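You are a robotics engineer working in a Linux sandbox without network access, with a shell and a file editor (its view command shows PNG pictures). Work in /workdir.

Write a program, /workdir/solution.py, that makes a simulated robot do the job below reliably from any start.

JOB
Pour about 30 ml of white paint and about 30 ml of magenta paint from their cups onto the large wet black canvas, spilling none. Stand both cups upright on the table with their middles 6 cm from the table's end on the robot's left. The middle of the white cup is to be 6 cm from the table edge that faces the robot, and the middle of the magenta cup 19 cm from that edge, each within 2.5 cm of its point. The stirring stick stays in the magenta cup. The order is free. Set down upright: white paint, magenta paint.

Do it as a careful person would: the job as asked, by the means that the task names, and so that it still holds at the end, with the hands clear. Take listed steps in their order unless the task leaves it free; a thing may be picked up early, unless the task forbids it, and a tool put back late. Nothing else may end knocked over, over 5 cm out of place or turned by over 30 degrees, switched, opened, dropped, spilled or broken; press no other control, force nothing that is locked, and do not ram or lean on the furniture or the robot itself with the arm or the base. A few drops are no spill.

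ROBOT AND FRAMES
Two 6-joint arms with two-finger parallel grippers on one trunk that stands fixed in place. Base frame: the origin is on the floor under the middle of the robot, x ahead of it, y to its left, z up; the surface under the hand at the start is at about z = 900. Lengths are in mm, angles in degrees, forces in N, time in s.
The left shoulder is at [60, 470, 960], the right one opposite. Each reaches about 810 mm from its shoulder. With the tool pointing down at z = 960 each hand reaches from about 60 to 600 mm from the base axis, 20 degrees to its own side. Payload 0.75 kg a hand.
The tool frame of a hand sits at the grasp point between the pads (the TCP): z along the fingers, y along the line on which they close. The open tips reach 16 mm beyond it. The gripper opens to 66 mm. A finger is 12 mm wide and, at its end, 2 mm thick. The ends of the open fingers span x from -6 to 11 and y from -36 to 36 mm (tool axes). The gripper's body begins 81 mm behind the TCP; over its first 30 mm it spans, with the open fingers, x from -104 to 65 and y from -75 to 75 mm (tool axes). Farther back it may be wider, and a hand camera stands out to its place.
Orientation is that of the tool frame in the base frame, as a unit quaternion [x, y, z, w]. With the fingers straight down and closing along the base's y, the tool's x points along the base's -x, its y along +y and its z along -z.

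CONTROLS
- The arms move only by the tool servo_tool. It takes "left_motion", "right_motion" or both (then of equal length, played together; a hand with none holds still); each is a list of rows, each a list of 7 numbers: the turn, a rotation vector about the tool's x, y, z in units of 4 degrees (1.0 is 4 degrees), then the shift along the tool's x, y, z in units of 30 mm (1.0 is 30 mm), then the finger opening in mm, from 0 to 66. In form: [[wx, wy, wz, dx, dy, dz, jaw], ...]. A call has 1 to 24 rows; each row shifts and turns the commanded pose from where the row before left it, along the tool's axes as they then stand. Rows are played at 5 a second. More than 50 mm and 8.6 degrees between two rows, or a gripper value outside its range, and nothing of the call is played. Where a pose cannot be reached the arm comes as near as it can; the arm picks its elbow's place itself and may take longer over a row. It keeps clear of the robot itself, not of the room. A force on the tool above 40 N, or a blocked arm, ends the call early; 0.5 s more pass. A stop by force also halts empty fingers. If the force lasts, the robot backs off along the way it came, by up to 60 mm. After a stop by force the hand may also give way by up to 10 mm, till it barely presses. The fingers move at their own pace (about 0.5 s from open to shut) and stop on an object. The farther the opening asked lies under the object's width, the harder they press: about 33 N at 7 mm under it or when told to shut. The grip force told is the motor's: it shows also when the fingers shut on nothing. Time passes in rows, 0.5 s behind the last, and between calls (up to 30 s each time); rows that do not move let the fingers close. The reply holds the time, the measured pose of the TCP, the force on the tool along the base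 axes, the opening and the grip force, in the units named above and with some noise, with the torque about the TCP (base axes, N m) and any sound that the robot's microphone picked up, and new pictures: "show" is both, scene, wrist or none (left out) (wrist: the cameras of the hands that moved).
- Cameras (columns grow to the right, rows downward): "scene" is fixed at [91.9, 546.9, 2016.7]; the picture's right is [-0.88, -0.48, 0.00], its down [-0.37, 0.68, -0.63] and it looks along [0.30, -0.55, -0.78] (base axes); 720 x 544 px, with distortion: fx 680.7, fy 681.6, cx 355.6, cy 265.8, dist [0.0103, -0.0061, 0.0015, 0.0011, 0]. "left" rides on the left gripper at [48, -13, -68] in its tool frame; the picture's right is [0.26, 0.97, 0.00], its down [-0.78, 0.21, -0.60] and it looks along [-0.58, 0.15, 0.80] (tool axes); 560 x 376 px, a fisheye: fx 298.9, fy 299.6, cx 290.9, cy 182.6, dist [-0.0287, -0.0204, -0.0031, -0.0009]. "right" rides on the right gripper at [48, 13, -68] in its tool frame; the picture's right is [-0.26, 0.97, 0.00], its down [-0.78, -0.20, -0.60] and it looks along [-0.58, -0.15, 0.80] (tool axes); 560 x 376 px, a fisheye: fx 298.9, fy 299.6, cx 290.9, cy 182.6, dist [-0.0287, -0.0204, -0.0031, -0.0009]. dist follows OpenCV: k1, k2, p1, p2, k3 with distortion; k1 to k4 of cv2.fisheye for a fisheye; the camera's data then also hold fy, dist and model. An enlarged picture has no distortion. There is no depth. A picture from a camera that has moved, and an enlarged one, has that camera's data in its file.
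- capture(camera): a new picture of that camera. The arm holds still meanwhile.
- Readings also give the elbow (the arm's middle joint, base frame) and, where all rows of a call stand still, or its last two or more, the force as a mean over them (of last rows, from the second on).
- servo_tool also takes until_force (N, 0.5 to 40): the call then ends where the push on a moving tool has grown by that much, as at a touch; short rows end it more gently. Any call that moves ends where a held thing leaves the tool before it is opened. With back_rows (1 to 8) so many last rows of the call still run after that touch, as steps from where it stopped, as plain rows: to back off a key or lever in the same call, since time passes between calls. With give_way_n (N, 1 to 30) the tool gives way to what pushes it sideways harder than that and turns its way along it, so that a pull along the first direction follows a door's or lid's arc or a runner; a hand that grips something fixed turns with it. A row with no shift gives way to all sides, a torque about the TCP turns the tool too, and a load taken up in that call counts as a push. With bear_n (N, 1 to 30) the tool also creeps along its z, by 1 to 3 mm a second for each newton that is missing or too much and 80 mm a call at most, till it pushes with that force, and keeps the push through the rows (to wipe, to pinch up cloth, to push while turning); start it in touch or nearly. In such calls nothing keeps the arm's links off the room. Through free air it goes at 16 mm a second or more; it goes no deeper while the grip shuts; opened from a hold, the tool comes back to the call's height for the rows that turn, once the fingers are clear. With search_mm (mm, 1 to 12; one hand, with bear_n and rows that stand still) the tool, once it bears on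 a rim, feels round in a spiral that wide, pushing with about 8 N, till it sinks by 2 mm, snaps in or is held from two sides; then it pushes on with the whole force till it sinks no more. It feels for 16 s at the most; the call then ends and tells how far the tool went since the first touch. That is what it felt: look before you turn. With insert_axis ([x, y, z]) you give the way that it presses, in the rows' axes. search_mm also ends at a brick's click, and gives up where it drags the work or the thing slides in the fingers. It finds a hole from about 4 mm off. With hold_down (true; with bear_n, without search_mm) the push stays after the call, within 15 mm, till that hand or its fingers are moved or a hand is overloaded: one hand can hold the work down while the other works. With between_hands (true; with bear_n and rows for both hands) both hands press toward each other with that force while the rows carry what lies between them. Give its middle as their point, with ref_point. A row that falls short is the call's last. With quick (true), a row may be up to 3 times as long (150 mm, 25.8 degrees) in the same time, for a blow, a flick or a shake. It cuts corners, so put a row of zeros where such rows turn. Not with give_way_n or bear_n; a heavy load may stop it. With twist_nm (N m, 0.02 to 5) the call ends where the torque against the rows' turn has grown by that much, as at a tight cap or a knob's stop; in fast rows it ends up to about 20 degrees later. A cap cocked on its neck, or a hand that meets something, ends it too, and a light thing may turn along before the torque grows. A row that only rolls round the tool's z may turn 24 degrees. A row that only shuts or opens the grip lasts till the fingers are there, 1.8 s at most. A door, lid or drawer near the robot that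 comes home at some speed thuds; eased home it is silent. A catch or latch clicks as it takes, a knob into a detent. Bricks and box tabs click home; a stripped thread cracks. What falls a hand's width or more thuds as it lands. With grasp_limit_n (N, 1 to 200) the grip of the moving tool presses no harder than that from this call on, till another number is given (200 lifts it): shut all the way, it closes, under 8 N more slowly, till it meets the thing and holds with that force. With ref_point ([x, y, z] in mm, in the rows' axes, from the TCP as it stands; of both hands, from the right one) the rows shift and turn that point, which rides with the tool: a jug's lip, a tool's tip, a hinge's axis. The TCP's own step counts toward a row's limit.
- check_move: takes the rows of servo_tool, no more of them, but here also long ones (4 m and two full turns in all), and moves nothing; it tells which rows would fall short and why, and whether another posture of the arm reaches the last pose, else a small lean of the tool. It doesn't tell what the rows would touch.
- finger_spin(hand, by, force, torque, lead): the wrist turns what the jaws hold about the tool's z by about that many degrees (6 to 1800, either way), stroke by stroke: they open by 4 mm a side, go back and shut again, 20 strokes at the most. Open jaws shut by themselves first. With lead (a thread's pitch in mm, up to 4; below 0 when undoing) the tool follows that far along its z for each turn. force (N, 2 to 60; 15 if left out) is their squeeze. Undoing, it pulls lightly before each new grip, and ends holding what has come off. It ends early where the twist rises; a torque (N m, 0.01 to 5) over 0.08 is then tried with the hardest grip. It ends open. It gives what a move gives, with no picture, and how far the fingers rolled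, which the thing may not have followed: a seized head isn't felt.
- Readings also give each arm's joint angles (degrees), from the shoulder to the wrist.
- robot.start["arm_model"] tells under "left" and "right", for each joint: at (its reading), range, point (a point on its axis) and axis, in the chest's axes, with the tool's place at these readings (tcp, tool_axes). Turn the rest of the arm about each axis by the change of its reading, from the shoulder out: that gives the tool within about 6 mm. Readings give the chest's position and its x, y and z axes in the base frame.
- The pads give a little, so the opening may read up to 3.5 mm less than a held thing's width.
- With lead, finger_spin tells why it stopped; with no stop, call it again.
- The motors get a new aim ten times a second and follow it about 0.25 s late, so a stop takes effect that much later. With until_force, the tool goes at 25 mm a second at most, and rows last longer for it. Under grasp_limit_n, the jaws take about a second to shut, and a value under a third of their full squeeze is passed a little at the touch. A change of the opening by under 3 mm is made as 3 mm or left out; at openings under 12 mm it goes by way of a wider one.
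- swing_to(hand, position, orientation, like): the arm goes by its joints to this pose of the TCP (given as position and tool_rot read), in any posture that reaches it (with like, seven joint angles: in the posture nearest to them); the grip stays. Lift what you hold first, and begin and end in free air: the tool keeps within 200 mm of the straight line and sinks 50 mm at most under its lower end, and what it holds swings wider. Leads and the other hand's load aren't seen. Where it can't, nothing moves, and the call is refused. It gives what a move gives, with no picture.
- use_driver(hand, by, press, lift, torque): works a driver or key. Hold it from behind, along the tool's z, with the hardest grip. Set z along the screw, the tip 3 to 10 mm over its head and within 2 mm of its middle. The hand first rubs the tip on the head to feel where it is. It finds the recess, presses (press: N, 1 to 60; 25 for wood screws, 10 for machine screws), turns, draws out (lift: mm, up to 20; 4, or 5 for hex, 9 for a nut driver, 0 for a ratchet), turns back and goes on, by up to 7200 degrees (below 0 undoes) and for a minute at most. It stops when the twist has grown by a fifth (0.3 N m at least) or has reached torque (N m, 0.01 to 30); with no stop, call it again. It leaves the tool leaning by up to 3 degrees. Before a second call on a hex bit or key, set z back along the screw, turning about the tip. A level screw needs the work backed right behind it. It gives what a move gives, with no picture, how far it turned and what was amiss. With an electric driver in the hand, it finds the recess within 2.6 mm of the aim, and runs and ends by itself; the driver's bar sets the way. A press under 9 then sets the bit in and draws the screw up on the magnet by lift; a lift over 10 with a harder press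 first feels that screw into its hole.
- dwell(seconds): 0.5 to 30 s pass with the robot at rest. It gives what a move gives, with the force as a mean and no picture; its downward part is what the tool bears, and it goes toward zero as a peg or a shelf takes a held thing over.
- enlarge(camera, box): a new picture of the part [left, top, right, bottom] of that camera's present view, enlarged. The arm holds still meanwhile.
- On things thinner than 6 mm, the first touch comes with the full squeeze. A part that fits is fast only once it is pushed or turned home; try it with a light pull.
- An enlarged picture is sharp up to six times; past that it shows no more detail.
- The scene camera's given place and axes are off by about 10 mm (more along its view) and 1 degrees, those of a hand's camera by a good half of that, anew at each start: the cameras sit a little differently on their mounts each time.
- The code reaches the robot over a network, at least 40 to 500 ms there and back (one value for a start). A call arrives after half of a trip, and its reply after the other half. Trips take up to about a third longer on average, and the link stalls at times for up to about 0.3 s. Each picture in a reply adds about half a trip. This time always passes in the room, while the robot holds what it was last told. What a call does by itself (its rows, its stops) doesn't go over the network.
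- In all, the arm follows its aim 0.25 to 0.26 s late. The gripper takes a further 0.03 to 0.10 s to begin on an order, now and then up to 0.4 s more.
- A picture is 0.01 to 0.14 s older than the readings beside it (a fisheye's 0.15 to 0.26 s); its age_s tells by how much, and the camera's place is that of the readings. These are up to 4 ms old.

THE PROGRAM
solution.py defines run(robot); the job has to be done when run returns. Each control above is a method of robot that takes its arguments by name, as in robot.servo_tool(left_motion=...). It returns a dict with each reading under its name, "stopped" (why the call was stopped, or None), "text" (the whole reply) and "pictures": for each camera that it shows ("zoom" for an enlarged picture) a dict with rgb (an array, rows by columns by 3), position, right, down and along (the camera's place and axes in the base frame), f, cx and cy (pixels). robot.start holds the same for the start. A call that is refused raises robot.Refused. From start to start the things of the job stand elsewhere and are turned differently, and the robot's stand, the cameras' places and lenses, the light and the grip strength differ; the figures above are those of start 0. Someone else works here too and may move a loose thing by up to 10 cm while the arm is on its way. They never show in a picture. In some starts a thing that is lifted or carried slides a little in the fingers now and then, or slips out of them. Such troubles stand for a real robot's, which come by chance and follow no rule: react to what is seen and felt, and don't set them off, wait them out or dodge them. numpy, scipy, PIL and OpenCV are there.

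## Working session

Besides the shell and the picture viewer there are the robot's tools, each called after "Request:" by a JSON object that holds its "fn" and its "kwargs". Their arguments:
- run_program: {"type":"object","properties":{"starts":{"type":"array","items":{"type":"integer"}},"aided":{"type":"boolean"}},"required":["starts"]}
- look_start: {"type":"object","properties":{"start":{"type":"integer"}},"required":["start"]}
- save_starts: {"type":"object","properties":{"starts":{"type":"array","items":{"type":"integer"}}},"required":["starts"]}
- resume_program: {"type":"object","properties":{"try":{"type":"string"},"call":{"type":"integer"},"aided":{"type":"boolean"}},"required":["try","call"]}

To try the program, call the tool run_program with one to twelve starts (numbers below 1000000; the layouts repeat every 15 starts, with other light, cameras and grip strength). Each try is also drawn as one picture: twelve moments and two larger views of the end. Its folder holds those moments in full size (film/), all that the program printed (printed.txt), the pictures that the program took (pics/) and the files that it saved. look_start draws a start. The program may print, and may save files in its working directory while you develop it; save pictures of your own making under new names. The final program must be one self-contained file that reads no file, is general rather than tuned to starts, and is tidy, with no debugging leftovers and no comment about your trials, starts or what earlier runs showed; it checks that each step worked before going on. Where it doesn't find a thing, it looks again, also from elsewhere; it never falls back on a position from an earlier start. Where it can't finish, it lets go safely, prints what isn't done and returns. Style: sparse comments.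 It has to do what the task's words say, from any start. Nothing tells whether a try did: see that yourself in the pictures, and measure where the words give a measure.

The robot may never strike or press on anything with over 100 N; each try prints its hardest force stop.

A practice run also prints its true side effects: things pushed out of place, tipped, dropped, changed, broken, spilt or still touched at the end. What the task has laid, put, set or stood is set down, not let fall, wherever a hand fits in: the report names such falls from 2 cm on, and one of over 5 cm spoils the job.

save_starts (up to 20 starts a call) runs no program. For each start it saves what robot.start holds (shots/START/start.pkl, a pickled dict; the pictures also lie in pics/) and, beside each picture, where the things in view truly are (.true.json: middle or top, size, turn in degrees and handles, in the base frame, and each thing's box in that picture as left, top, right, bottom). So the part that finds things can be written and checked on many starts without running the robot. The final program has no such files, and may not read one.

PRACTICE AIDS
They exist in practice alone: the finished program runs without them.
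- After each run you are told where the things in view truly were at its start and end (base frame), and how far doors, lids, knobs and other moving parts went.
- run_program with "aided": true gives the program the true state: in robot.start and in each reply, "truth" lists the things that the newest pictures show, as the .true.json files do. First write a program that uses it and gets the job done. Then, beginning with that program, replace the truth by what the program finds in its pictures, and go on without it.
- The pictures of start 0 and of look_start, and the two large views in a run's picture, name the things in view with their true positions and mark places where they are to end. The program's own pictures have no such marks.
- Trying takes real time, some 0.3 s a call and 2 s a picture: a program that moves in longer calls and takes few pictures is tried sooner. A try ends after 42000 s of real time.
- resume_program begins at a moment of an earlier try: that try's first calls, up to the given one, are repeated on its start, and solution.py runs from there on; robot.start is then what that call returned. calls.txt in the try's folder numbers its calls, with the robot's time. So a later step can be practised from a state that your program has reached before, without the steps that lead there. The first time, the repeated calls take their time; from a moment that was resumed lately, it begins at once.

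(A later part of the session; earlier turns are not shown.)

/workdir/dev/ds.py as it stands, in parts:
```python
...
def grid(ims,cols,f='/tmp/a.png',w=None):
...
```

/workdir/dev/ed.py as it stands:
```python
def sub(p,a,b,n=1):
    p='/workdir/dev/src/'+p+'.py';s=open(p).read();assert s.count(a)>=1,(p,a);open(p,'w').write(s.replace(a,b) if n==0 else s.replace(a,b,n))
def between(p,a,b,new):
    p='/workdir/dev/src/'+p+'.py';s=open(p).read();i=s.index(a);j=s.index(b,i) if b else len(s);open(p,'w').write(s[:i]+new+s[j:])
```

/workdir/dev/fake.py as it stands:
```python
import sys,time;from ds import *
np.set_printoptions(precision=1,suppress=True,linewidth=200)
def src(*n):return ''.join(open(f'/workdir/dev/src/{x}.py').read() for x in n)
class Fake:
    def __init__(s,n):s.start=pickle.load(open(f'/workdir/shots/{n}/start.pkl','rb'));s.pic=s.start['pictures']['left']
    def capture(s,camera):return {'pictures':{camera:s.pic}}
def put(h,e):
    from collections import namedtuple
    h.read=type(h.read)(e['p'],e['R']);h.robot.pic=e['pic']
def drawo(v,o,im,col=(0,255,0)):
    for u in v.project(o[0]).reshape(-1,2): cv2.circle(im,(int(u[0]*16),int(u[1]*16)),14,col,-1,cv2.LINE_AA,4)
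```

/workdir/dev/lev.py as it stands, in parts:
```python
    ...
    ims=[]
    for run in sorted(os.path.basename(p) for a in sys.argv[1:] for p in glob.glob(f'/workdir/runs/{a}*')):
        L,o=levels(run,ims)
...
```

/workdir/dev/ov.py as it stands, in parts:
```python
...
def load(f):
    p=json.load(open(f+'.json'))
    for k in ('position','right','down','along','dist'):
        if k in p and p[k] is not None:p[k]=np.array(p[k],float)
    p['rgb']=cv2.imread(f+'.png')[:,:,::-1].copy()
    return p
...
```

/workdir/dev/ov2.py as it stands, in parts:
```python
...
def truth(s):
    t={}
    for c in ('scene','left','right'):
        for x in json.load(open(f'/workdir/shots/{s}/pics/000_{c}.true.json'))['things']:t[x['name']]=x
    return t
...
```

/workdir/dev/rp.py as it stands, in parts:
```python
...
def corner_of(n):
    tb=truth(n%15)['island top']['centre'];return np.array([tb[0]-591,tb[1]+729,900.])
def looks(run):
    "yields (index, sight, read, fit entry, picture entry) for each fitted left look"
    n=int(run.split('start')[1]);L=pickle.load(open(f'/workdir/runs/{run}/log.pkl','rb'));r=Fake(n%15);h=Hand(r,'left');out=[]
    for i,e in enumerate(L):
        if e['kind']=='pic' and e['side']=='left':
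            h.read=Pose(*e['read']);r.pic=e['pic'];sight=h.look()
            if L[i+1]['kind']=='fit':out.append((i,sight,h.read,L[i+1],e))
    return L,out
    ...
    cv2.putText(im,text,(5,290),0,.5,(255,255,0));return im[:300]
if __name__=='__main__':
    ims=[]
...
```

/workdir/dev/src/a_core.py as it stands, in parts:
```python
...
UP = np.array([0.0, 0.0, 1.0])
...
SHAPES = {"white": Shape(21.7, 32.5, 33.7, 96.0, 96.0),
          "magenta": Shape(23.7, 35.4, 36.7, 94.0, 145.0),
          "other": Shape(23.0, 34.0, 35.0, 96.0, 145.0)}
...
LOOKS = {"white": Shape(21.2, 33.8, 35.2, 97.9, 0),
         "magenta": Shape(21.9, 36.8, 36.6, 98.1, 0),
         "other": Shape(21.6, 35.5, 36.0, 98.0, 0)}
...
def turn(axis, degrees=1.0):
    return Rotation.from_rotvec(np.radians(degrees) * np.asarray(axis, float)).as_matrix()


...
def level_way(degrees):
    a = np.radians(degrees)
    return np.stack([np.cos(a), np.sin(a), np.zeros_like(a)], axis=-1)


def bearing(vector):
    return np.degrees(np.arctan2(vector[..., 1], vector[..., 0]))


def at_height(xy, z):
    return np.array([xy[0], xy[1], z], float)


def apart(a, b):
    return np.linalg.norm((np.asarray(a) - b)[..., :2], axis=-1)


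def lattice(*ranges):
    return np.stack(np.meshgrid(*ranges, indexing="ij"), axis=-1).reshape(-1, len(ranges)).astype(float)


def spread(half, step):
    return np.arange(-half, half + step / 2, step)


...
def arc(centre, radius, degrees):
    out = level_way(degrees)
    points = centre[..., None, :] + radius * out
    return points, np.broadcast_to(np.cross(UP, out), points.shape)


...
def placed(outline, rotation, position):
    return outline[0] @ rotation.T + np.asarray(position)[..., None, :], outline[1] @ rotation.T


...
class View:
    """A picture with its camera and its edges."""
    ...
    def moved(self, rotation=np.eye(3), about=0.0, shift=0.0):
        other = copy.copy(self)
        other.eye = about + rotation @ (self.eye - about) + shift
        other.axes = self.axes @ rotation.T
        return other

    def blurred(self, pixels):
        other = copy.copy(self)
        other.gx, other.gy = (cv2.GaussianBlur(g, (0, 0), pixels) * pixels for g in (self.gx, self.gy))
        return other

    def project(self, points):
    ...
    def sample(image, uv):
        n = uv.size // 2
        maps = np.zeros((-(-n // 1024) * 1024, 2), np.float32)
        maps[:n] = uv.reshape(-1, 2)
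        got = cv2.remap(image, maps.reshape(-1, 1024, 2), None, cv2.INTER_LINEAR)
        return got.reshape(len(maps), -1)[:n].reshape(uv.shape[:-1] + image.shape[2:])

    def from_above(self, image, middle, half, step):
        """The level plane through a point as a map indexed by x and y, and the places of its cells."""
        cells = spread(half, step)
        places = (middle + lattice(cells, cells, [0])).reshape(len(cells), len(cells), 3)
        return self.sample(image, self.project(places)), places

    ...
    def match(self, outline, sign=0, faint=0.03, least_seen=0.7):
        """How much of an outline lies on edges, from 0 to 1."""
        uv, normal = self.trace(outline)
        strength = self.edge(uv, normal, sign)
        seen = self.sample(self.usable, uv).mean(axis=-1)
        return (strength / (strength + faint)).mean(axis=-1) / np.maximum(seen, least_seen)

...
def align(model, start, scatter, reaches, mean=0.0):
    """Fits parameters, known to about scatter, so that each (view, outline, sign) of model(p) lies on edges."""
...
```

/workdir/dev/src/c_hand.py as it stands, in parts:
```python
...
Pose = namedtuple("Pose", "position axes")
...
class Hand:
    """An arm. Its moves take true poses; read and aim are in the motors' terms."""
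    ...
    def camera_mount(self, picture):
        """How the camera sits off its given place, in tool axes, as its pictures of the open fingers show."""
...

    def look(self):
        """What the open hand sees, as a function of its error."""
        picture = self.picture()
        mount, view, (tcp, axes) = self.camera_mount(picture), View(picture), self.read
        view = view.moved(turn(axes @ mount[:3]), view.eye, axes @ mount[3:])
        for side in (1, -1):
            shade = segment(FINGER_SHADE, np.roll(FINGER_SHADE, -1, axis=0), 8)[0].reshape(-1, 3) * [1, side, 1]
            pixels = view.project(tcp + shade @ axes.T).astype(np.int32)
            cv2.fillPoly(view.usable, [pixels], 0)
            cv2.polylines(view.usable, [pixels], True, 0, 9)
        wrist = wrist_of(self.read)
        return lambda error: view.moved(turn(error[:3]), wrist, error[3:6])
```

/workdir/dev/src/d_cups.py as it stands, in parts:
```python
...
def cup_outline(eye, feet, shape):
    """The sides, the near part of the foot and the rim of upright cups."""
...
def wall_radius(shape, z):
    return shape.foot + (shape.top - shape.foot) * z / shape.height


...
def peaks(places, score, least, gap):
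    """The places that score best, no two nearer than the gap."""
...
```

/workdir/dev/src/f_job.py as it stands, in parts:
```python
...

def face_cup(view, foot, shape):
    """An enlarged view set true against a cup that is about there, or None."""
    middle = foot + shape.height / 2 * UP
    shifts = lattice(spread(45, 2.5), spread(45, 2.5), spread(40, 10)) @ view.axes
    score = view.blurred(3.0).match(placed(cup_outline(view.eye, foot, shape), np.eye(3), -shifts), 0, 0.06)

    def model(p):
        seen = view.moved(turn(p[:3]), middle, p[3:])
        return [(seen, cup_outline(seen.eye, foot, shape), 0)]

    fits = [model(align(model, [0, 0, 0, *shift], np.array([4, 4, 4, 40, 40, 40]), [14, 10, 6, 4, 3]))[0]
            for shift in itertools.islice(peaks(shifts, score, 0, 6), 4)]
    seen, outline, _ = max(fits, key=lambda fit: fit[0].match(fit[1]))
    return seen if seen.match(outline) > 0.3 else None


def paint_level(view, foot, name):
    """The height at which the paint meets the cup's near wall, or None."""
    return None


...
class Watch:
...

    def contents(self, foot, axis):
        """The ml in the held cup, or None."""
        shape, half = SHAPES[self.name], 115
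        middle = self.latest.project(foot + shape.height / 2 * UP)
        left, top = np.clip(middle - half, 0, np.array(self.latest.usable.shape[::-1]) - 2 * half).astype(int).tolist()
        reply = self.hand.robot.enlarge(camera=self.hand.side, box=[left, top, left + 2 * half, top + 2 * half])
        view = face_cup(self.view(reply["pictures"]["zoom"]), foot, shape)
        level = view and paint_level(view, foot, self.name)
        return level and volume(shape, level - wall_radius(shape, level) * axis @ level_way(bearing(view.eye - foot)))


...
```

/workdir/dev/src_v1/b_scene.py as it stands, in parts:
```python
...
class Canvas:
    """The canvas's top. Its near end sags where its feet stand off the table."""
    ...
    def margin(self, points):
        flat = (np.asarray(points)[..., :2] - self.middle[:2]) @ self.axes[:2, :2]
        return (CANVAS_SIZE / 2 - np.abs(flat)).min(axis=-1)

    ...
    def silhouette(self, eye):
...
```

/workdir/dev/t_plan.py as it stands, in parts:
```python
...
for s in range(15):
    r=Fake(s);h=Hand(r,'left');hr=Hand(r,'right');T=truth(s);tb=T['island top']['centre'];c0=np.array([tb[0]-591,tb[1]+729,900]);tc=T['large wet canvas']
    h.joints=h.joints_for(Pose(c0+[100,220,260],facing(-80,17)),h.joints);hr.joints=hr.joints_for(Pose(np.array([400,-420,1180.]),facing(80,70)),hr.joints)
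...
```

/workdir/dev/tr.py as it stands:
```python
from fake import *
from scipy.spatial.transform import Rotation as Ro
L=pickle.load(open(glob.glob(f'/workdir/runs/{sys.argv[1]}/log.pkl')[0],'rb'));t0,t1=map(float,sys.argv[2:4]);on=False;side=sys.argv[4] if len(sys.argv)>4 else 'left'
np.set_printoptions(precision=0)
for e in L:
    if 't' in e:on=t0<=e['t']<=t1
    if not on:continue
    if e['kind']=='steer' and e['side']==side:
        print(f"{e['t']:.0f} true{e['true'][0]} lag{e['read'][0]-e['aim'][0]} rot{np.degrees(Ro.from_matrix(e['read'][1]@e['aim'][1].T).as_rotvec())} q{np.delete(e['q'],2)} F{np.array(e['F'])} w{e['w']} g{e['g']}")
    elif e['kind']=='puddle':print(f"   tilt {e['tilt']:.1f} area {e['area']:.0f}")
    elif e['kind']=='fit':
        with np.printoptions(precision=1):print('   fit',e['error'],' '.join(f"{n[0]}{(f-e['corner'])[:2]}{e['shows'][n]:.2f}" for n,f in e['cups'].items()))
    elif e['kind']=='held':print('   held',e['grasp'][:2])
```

View /tmp/a.png

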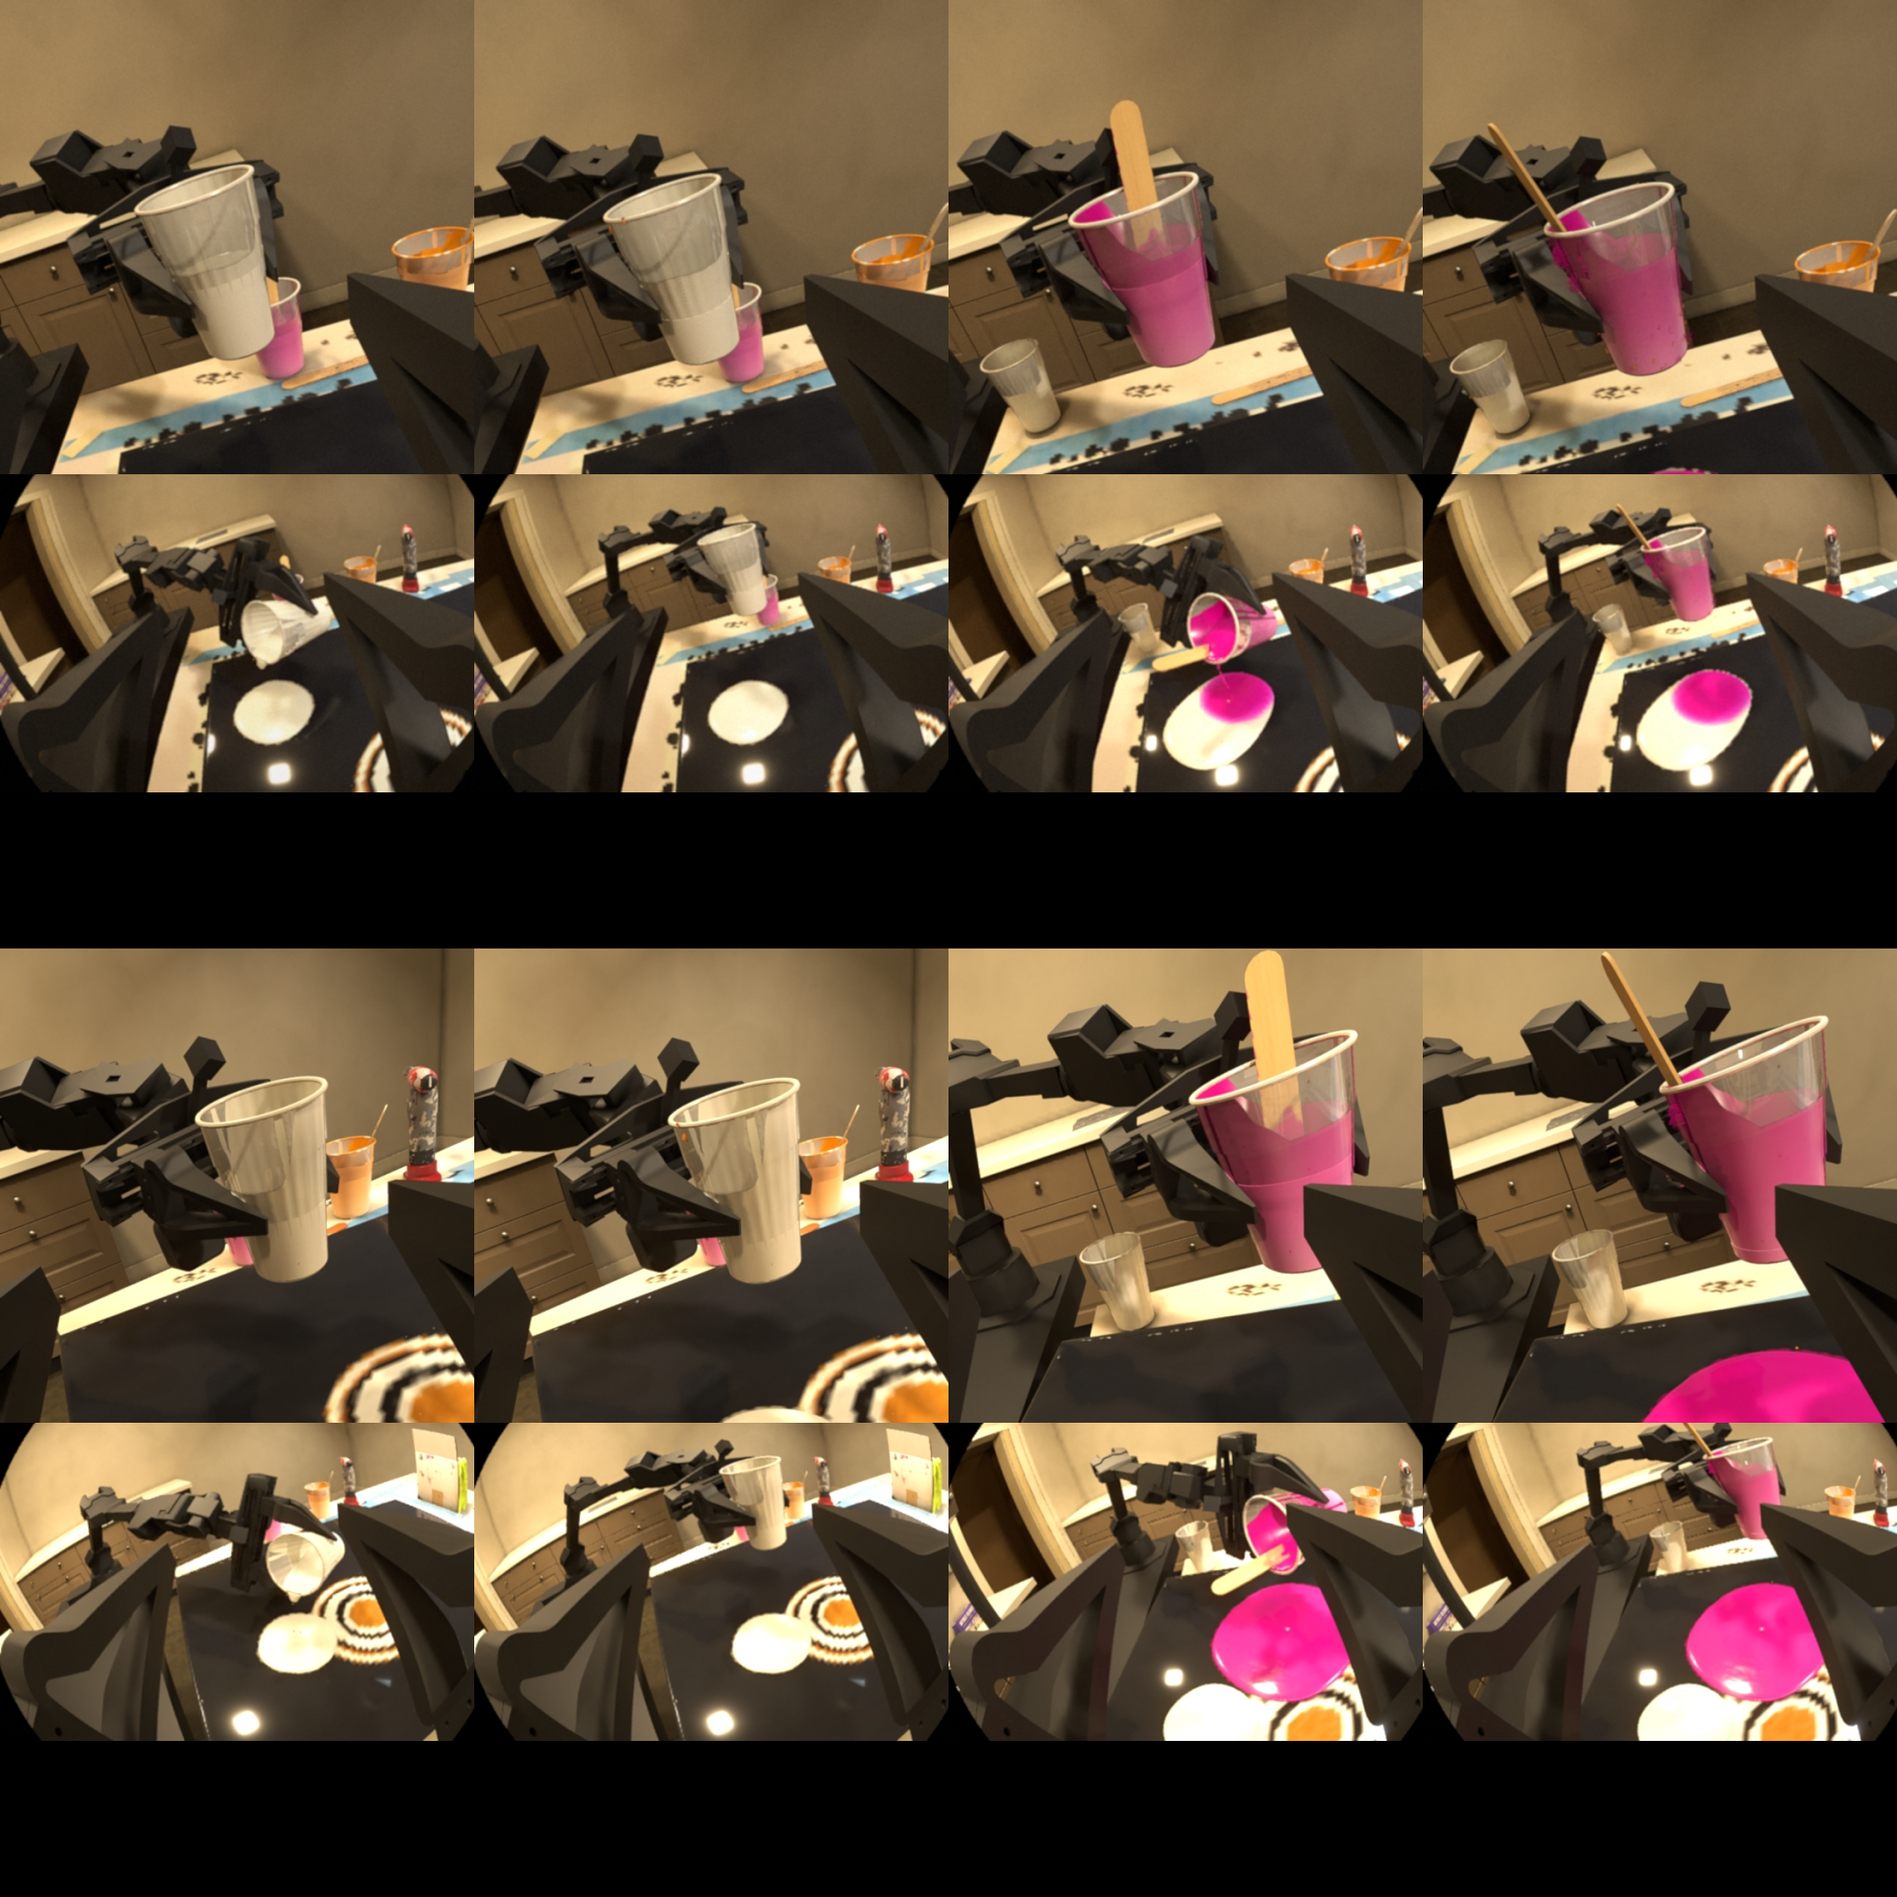

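```bash
cd /workdir/dev && cat > land.py <<'E'
from rp import *
def land(run,ims):
    n=int(run.split('start')[1]);L=pickle.load(open(f'/workdir/runs/{run}/log.pkl','rb'));tc=truth(n%15)['large wet canvas'];c=corner_of(n)
    v=View(L[-1]['scene']);cv=Canvas(*tc['centre'][:2],tc['yaw']);cv.middle[2]=tc['centre'][2]+25
    co=v.blurred(1.5);sh=lattice(spread(60,4),spread(60,4),[0]);s=sh[co.match(placed(cv.silhouette(v.eye),np.eye(3),-sh),-1,.1).argmax()]
    cam=lambda p:v.moved(turn(p[:3]),cv.middle,p[3:]);p=align(lambda p:[(cam(p),cv.silhouette(v.eye),-1)],[0,0,0,*s],np.array([1.5,1.5,2,40,40,15]),[6,4,3,2])
    sp=[e for e in L if e['kind']=='spot']
    if not sp:return
    mid=at_height(np.mean([e['spot'] for e in sp],axis=0),cv.middle[2]);im,P=cam(p).from_above(cam(p).rgb,mid,240,1.5);mg=cv.margin(P);o=''
    br=np.percentile(im.max(axis=2),95)
    for e in sp:
        m=(im.min(axis=2)>.4*br if e['name']=='white' else (im[...,0]-im[...,1]>.3*br)&(im[...,2]>im[...,1]))&(mg>4)
        k,lab=cv2.connectedComponents(cv2.morphologyEx(m.astype(np.uint8),cv2.MORPH_OPEN,np.ones((5,5))))
        B=[P[lab==j] for j in range(1,k) if (lab==j).sum()>400]
        if not B:continue
        b=min(B,key=lambda b:apart(b.mean(0),e['spot']));d=b.mean(0)-e['spot'];w=level_way(e.get('toward',bearing(e['pose'][1][:,2])-90))
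        o+=f" {e['name'][0]} d{d[:2]} fwd {d@w:.0f} side {np.cross(w,d)[2]:.0f} r{np.sqrt(len(b)*2.25/np.pi):.0f} gap {cv.margin(b).min():.0f} (plan {cv.margin(e['spot']):.0f}) |"
    print(run,f"canvas err {(sp[0]['canvas'][0]-cv.middle)}",o);im=np.ascontiguousarray(np.clip(im/br*255,0,255).astype(np.uint8)[::-1,::-1]);cv2.putText(im,run[4:],(3,14),0,.5,(0,255,0));ims.append(im)
if __name__=='__main__':
    ims=[]
    for run in sorted(os.path.basename(p) for a in sys.argv[1:] for p in glob.glob(f'/workdir/runs/{a}*')):land(run,ims)
    grid(ims,4)
E
python land.py 012 013 014; python tr.py 014_start26 40 80 | cut -c1-140
```

```text
013_start1 canvas err [-11.1   9.9 -12.1]  w d[-32.7  -2.7] fwd 32 side -6 r58 gap 25 (plan 124) | m d[8.2 3.1] fwd -9 side 1 r60 gap 57 (plan 122) |
013_start2 canvas err [  0.9 -11.    1.5]  w d[-8.7  1.2] fwd 8 side -3 r37 gap 62 (plan 107) | m d[11.2 17.1] fwd -16 side -13 r53 gap 60 (plan 130) |
013_start3 canvas err [-6.3 26.5  0.6]  w d[12.8  6.1] fwd -14 side -3 r50 gap 93 (plan 129) | m d[-21.5  61.5] fwd -3 side -65 r48 gap 4 (plan 101) |
013_start5 canvas err [-29.3  -7.2  12.7]  w d[  5.4 -13.8] fwd -3 side 15 r55 gap 55 (plan 103) |
013_start7 canvas err [-30.1   3.1  -0.8]  w d[ 21.2 -14. ] fwd -21 side 14 r45 gap 81 (plan 105) | m d[17.6 23.9] fwd -22 side -20 r52 gap 58 (plan 144) |
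014_start26 canvas err [ 23.2   9.8 -12.6]  w d[-40.3 -18.3] fwd 43 side -12 r58 gap 30 (plan 123) | m d[-21.1   9.7] fwd 9 side -21 r50 gap 43 (plan 104) |
014_start34 canvas err [-9.5 26.3 -1.3]  w d[ 48.7 -44.8] fwd -24 side 62 r62 gap 85 (plan 121) | m d[ 19.2 -21.1] fwd -3 side 28 r89 gap 68 (plan 144) |
51 true[ 557.  -45. 1171.] lag[-1. -2. -9.] rot[1. 0. 0.] q[ 39.  42.  33.  49.  46. 130.] F[-26.  19. -12.] w49.6 g4.5
53 true[ 560.  -48. 1082.] lag[  1.  -5. -33.] rot[ 2.  2. -0.] q[ 39.  41.  51.  64.  37. 110.] F[ 26. -20.   1.] w49.6 g3.9
54 true[ 559.  -44. 1096.] lag[  2.  -6. -34.] rot[ 2.  1. -0.] q[ 39.  39.  53.  67.  36. 107.] F[ 25. -19.   0.] w49.6 g4.5
56 true[ 559.  -43. 1099.] lag[  2.  -6. -34.] rot[ 3.  1. -0.] q[ 39.  39.  53.  68.  36. 107.] F[ 23. -18.   1.] w49.6 g4.4
61 true[ 575.  -58. 1097.] lag[ -0.   2. -11.] rot[ 1.  1. -0.] q[ 44.  41.  44.  25.  29. 111.] F[-21.  20.  -7.] w49.6 g4.9
63 true[ 577.  -65. 1068.] lag[-0.  1. -3.] rot[ 1. -0.  0.] q[ 46.  43.  47.  22.  24. 114.] F[ 7. -4.  5.] w49.6 g4.7
64 true[ 578.  -66. 1056.] lag[-0.  1. -1.] rot[ 1. -0. -0.] q[ 46.  43.  48.  22.  24. 114.] F[ 5. -4.  6.] w49.6 g4.8
67 true[ 579.  -66. 1050.] lag[ 1.  1. -6.] rot[ 1.  0. -0.] q[ 46.  44.  48.  15.  23. 116.] F[3. 0. 3.] w49.6 g4.4
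   tilt 45.8 area 0
69 true[ 579.  -66. 1049.] lag[ 1.  1. -7.] rot[ 1.  0. -0.] q[ 47.  44.  48.  13.  23. 116.] F[ 6. -5.  4.] w49.6 g3.8
   tilt 46.9 area 0
72 true[ 579.  -65. 1047.] lag[ 1.  1. -9.] rot[1. 0. 0.] q[ 47.  44.  48.  11.  23. 117.] F[-10.  11.  -2.] w49.6 g5.0
   tilt 48.1 area 0
75 true[ 579.  -65. 1047.] lag[ 1.  1. -9.] rot[1. 1. 0.] q[ 47.  44.  48.  10.  23. 118.] F[-5.  6. -1.] w49.6 g4.8
   tilt 48.7 area 0
77 true[ 578.  -66. 1046.] lag[  0.   0. -10.] rot[1. 0. 0.] q[ 47.  44.  48.   8.  23. 118.] F[-5.  7. -1.] w49.6 g4.1
   tilt 50.0 area 0
80 true[ 579.  -66. 1046.] lag[  1.   0. -10.] rot[1. 0. 0.] q[ 47.  44.  48.   6.  23. 119.] F[-6.  7. -2.] w49.6 g5.0
   tilt 51.1 area 0
```

View /tmp/a.png

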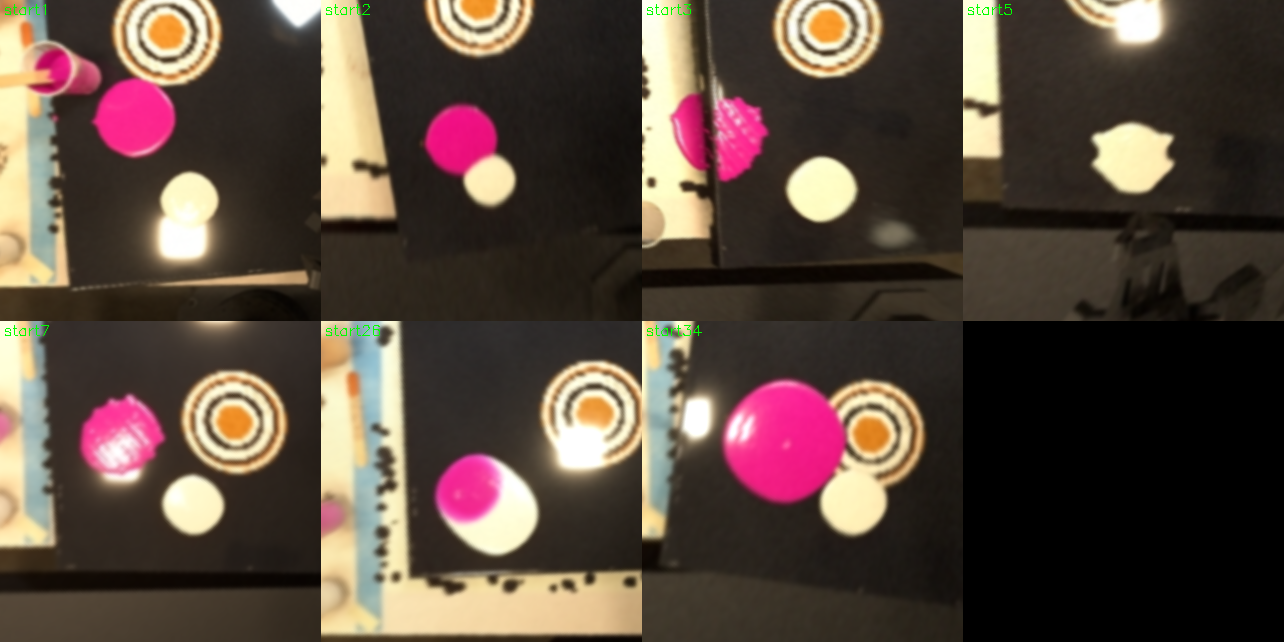

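```bash
cd /workdir/dev && cat > t_col.py <<'E'
from rp import *
rng=np.random.default_rng(0);np.set_printoptions(precision=2)
for run in sorted(os.path.basename(p) for a in sys.argv[1:] for p in glob.glob(f'/workdir/runs/{a}*')):
    L,o=looks(run);R={n:[] for n in SHAPES}
    for i,sight,read,f,e in o:
        if read.position[2]<1060:continue
        v=sight(f['error']);cups=dict(f['cups']);cups['other']=f['corner']+[440,-71,0]
        for n,ft in cups.items():
            if n!='other' and f['shows'][n]<.45:continue
            for k in range(20):
                foot=ft+[*rng.uniform(-8,8,2),0];fr=bearing(v.eye-foot)+spread(50,10);uv=v.project([arc(foot+z*UP,wall_radius(SHAPES['other'],z),fr)[0] for z in range(6,58,4)])
                c=v.sample(v.rgb,uv)[v.sample(v.usable,uv)>.5]+2
                if len(c)>35:R[n].append([*np.percentile(c[:,0]/c[:,2],[50,70,80]),np.median(c[:,0]*c[:,2]/c[:,1]**2)])
    print(run,*[f"{n[0]} {fn(np.array(R[n]),axis=0)}" for n,fn in(('white',np.max),('other',np.min),('magenta',np.min)) if R[n]])
E
python t_col.py 012 013 014
python - <<'E'
from ed import *
sub('c_hand','''    def look(self):
        """What the open hand sees, as a function of its error."""
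        picture = self.picture()
        mount, view, (tcp, axes) = self.camera_mount(picture), View(picture), self.read
''','''    def look(self):
        picture = self.picture()
        return self.sight(picture, self.camera_mount(picture))

    def sight(self, picture, mount=np.zeros(6)):
        """What the open hand sees in a picture, as a function of its error."""
        view, (tcp, axes) = View(picture), self.read
''')
between('f_job','def face_cup','def paint_level','''def face_cup(sight, error, foot, shape, search):
    """The error of a hand whose camera looks at a cup, searched for so many mm, or None."""
    view = sight(error)
    shifts = lattice(spread(search, search / 20), spread(search, search / 20), spread(search, search / 5)) @ view.axes
    blur = view.focal[0] / np.linalg.norm(foot - view.eye) * search / 30
    score = view.blurred(blur).match(placed(cup_outline(view.eye, foot, shape), np.eye(3), -shifts), 0, 0.06)

    def model(e):
        return [(sight(e), cup_outline(sight(e).eye, foot, shape), 0)]

    def quality(e):
        return sight(e).match(cup_outline(sight(e).eye, foot, shape))

    best = max((align(model, error + np.r_[0, 0, 0, shift], np.array([3.5, 3.5, 3.5, 15, 15, 15]),
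                      [4 * blur, 3 * blur, 2 * blur, 3, 3], error)
                for shift in itertools.islice(peaks(shifts, score, 0, search / 5), 5)), key=quality, default=error)
    return best if quality(best) > 0.35 else None


''')
E
cat > hl.py <<'E'
from rp import *
def unwrap(v,foot,sh,top=76):
    a=bearing(v.eye-foot)+np.linspace(-60,60,150);z=np.arange(top,0,-.2)
    P=np.array([arc(foot+zz*UP,wall_radius(sh,zz)-.3,a)[0] for zz in z]);return v.sample(v.rgb,v.project(P)),z
if __name__=='__main__':
  ims=[];ov=[]
  for run in sorted(os.path.basename(p) for a in sys.argv[1:] for p in glob.glob(f'/workdir/runs/{a}*')):
    L=pickle.load(open(f'/workdir/runs/{run}/log.pkl','rb'));h=Hand(Fake(int(run.split('start')[1])%15),'right')
    for i,e in enumerate(L):
        if e['kind']=='fit':le=e['error']
        if e['kind']=='pic' and e['side']=='right':pic=e
        if e['kind']!='contents':continue
        sh=SHAPES[e['name']];h.read=Pose(*e['read']);s=h.sight(e['zoom']);t=time.time()
        nxt=L[i+1]
        if nxt['kind']=='pic':
            ew=face_cup(h.sight(nxt['pic']),np.r_[0,0,0,le[3:]],e['foot'],LOOKS[e['name']],60);print('  whole',ew,'seed',le[3:])
        er=face_cup(s,np.r_[0,0,0,le[3:]],e['foot'],sh,60)
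        if er is None:print('none');continue
        er=face_cup(s,er,e['foot'],sh,12);v=s(er);print(run,e['name'],er,f"q {v.match(cup_outline(v.eye,e['foot'],sh)):.2f} {time.time()-t:.1f}s",e['axis']*57)
        im=np.clip(v.rgb,0,255).astype(np.uint8);drawo(v,cup_outline(v.eye,e['foot'],sh),im);u=v.project(e['foot']+48*UP).astype(int);ov.append(cv2.resize(im[max(0,u[1]-170):u[1]+170,max(0,u[0]-110):u[0]+110],(220,340)))
        im,z=unwrap(v,e['foot'],sh);g=cv2.GaussianBlur(np.log(im+8),(0,0),1.5)
        im=np.clip(128+(g-cv2.GaussianBlur(g,(0,0),20))*700,0,255).astype(np.uint8).copy()
        for zz in range(10,76,10):cv2.putText(im,str(zz),(0,int((76-zz)*5)+4),0,.35,(0,0,0))
        ims.append(im)
  grid(ov+ims,len(ims))
E
python hl.py 014
```

```text
012_start0 w [1.88 1.93 1.95 0.86] o [1.87 2.53 2.69 0.8 ] m [2.   2.02 2.04 1.7 ]
013_start1 w [2.12 2.17 2.19 0.83] o [1.71 2.79 3.17 0.73] m [2.18 2.21 2.22 1.91]
013_start2 w [1.96 2.   2.02 0.83] o [2.89 3.1  3.2  0.76] m [2.03 2.05 2.06 1.76]
013_start3 w [1.87 1.92 1.95 0.82] o [2.51 2.84 2.99 0.74] m [1.96 1.99 2.   1.72]
013_start4 w [1.89 1.94 1.98 0.85] o [1.19 1.46 1.87 0.82] m [2.02 2.04 2.05 1.86]
013_start5 w [1.83 1.86 1.88 0.86] o [1.26 1.95 2.15 0.78] m [1.88 1.93 1.95 1.87]
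013_start7 w [1.82 1.91 1.95 0.84] o [2.36 2.58 2.71 0.75] m [1.88 1.98 2.   1.69]
014_start26 w [2.01 2.05 2.07 0.84] o [2.82 3.13 3.27 0.76] m [1.95 2.05 2.08 1.35]
014_start34 w [1.98 2.02 2.03 0.84] o [2.69 3.03 3.17 0.76] m [2.07 2.1  2.11 1.58]
014_start26 white [ 0.2 -0.5 -1.5 35.8  3.1 14. ] q 0.70 2.4s [ 0.3 -0.2 57. ]
  whole [ 0.8 -0.6 -1.5 35.9 -0.6 11.4] seed [32.   8.7  4.8]
014_start26 white [ 0.8 -0.  -1.5 36.   3.4  9.4] q 0.71 3.2s [ 0.3  0.  57. ]
014_start26 magenta [ 1.7 -0.6 -1.6 39.1 -0.9  6.1] q 0.67 2.0s [-0.2 -0.7 57. ]
  whole [-1.1 -1.  -1.6 39.1  2.5 26.5] seed [35.   9.3  3. ]
014_start26 magenta [ 0.7  0.5 -1.8 39.7  5.7  9.6] q 0.59 2.9s [ 0.3 -0.8 57. ]
014_start34 white [ 3.2  2.4  0.1 -7.5 19.5 15.7] q 0.65 1.9s [ 0.1  0.4 57. ]
  whole [ 3.1  2.6  0.1 -7.5 19.6 16.6] seed [-8.7 16.8  5.6]
014_start34 white [ 1.5  2.6  0.2 -5.6 23.2 25.3] q 0.68 3.3s [ 0.6  0.4 57. ]
014_start34 magenta [ 2.1  4.2 -0.4 -5.6 15.5  9.5] q 0.66 2.0s [ 0.2 -0.2 57. ]
  whole [ 2.8  0.7 -1.8  3.1 54.5  0.9] seed [-6.9 14.6  4.2]
014_start34 magenta [ 2.5  4.4 -0.5 -5.4 15.4  7.3] q 0.63 3.0s [ 0.2  0.3 57. ]
```

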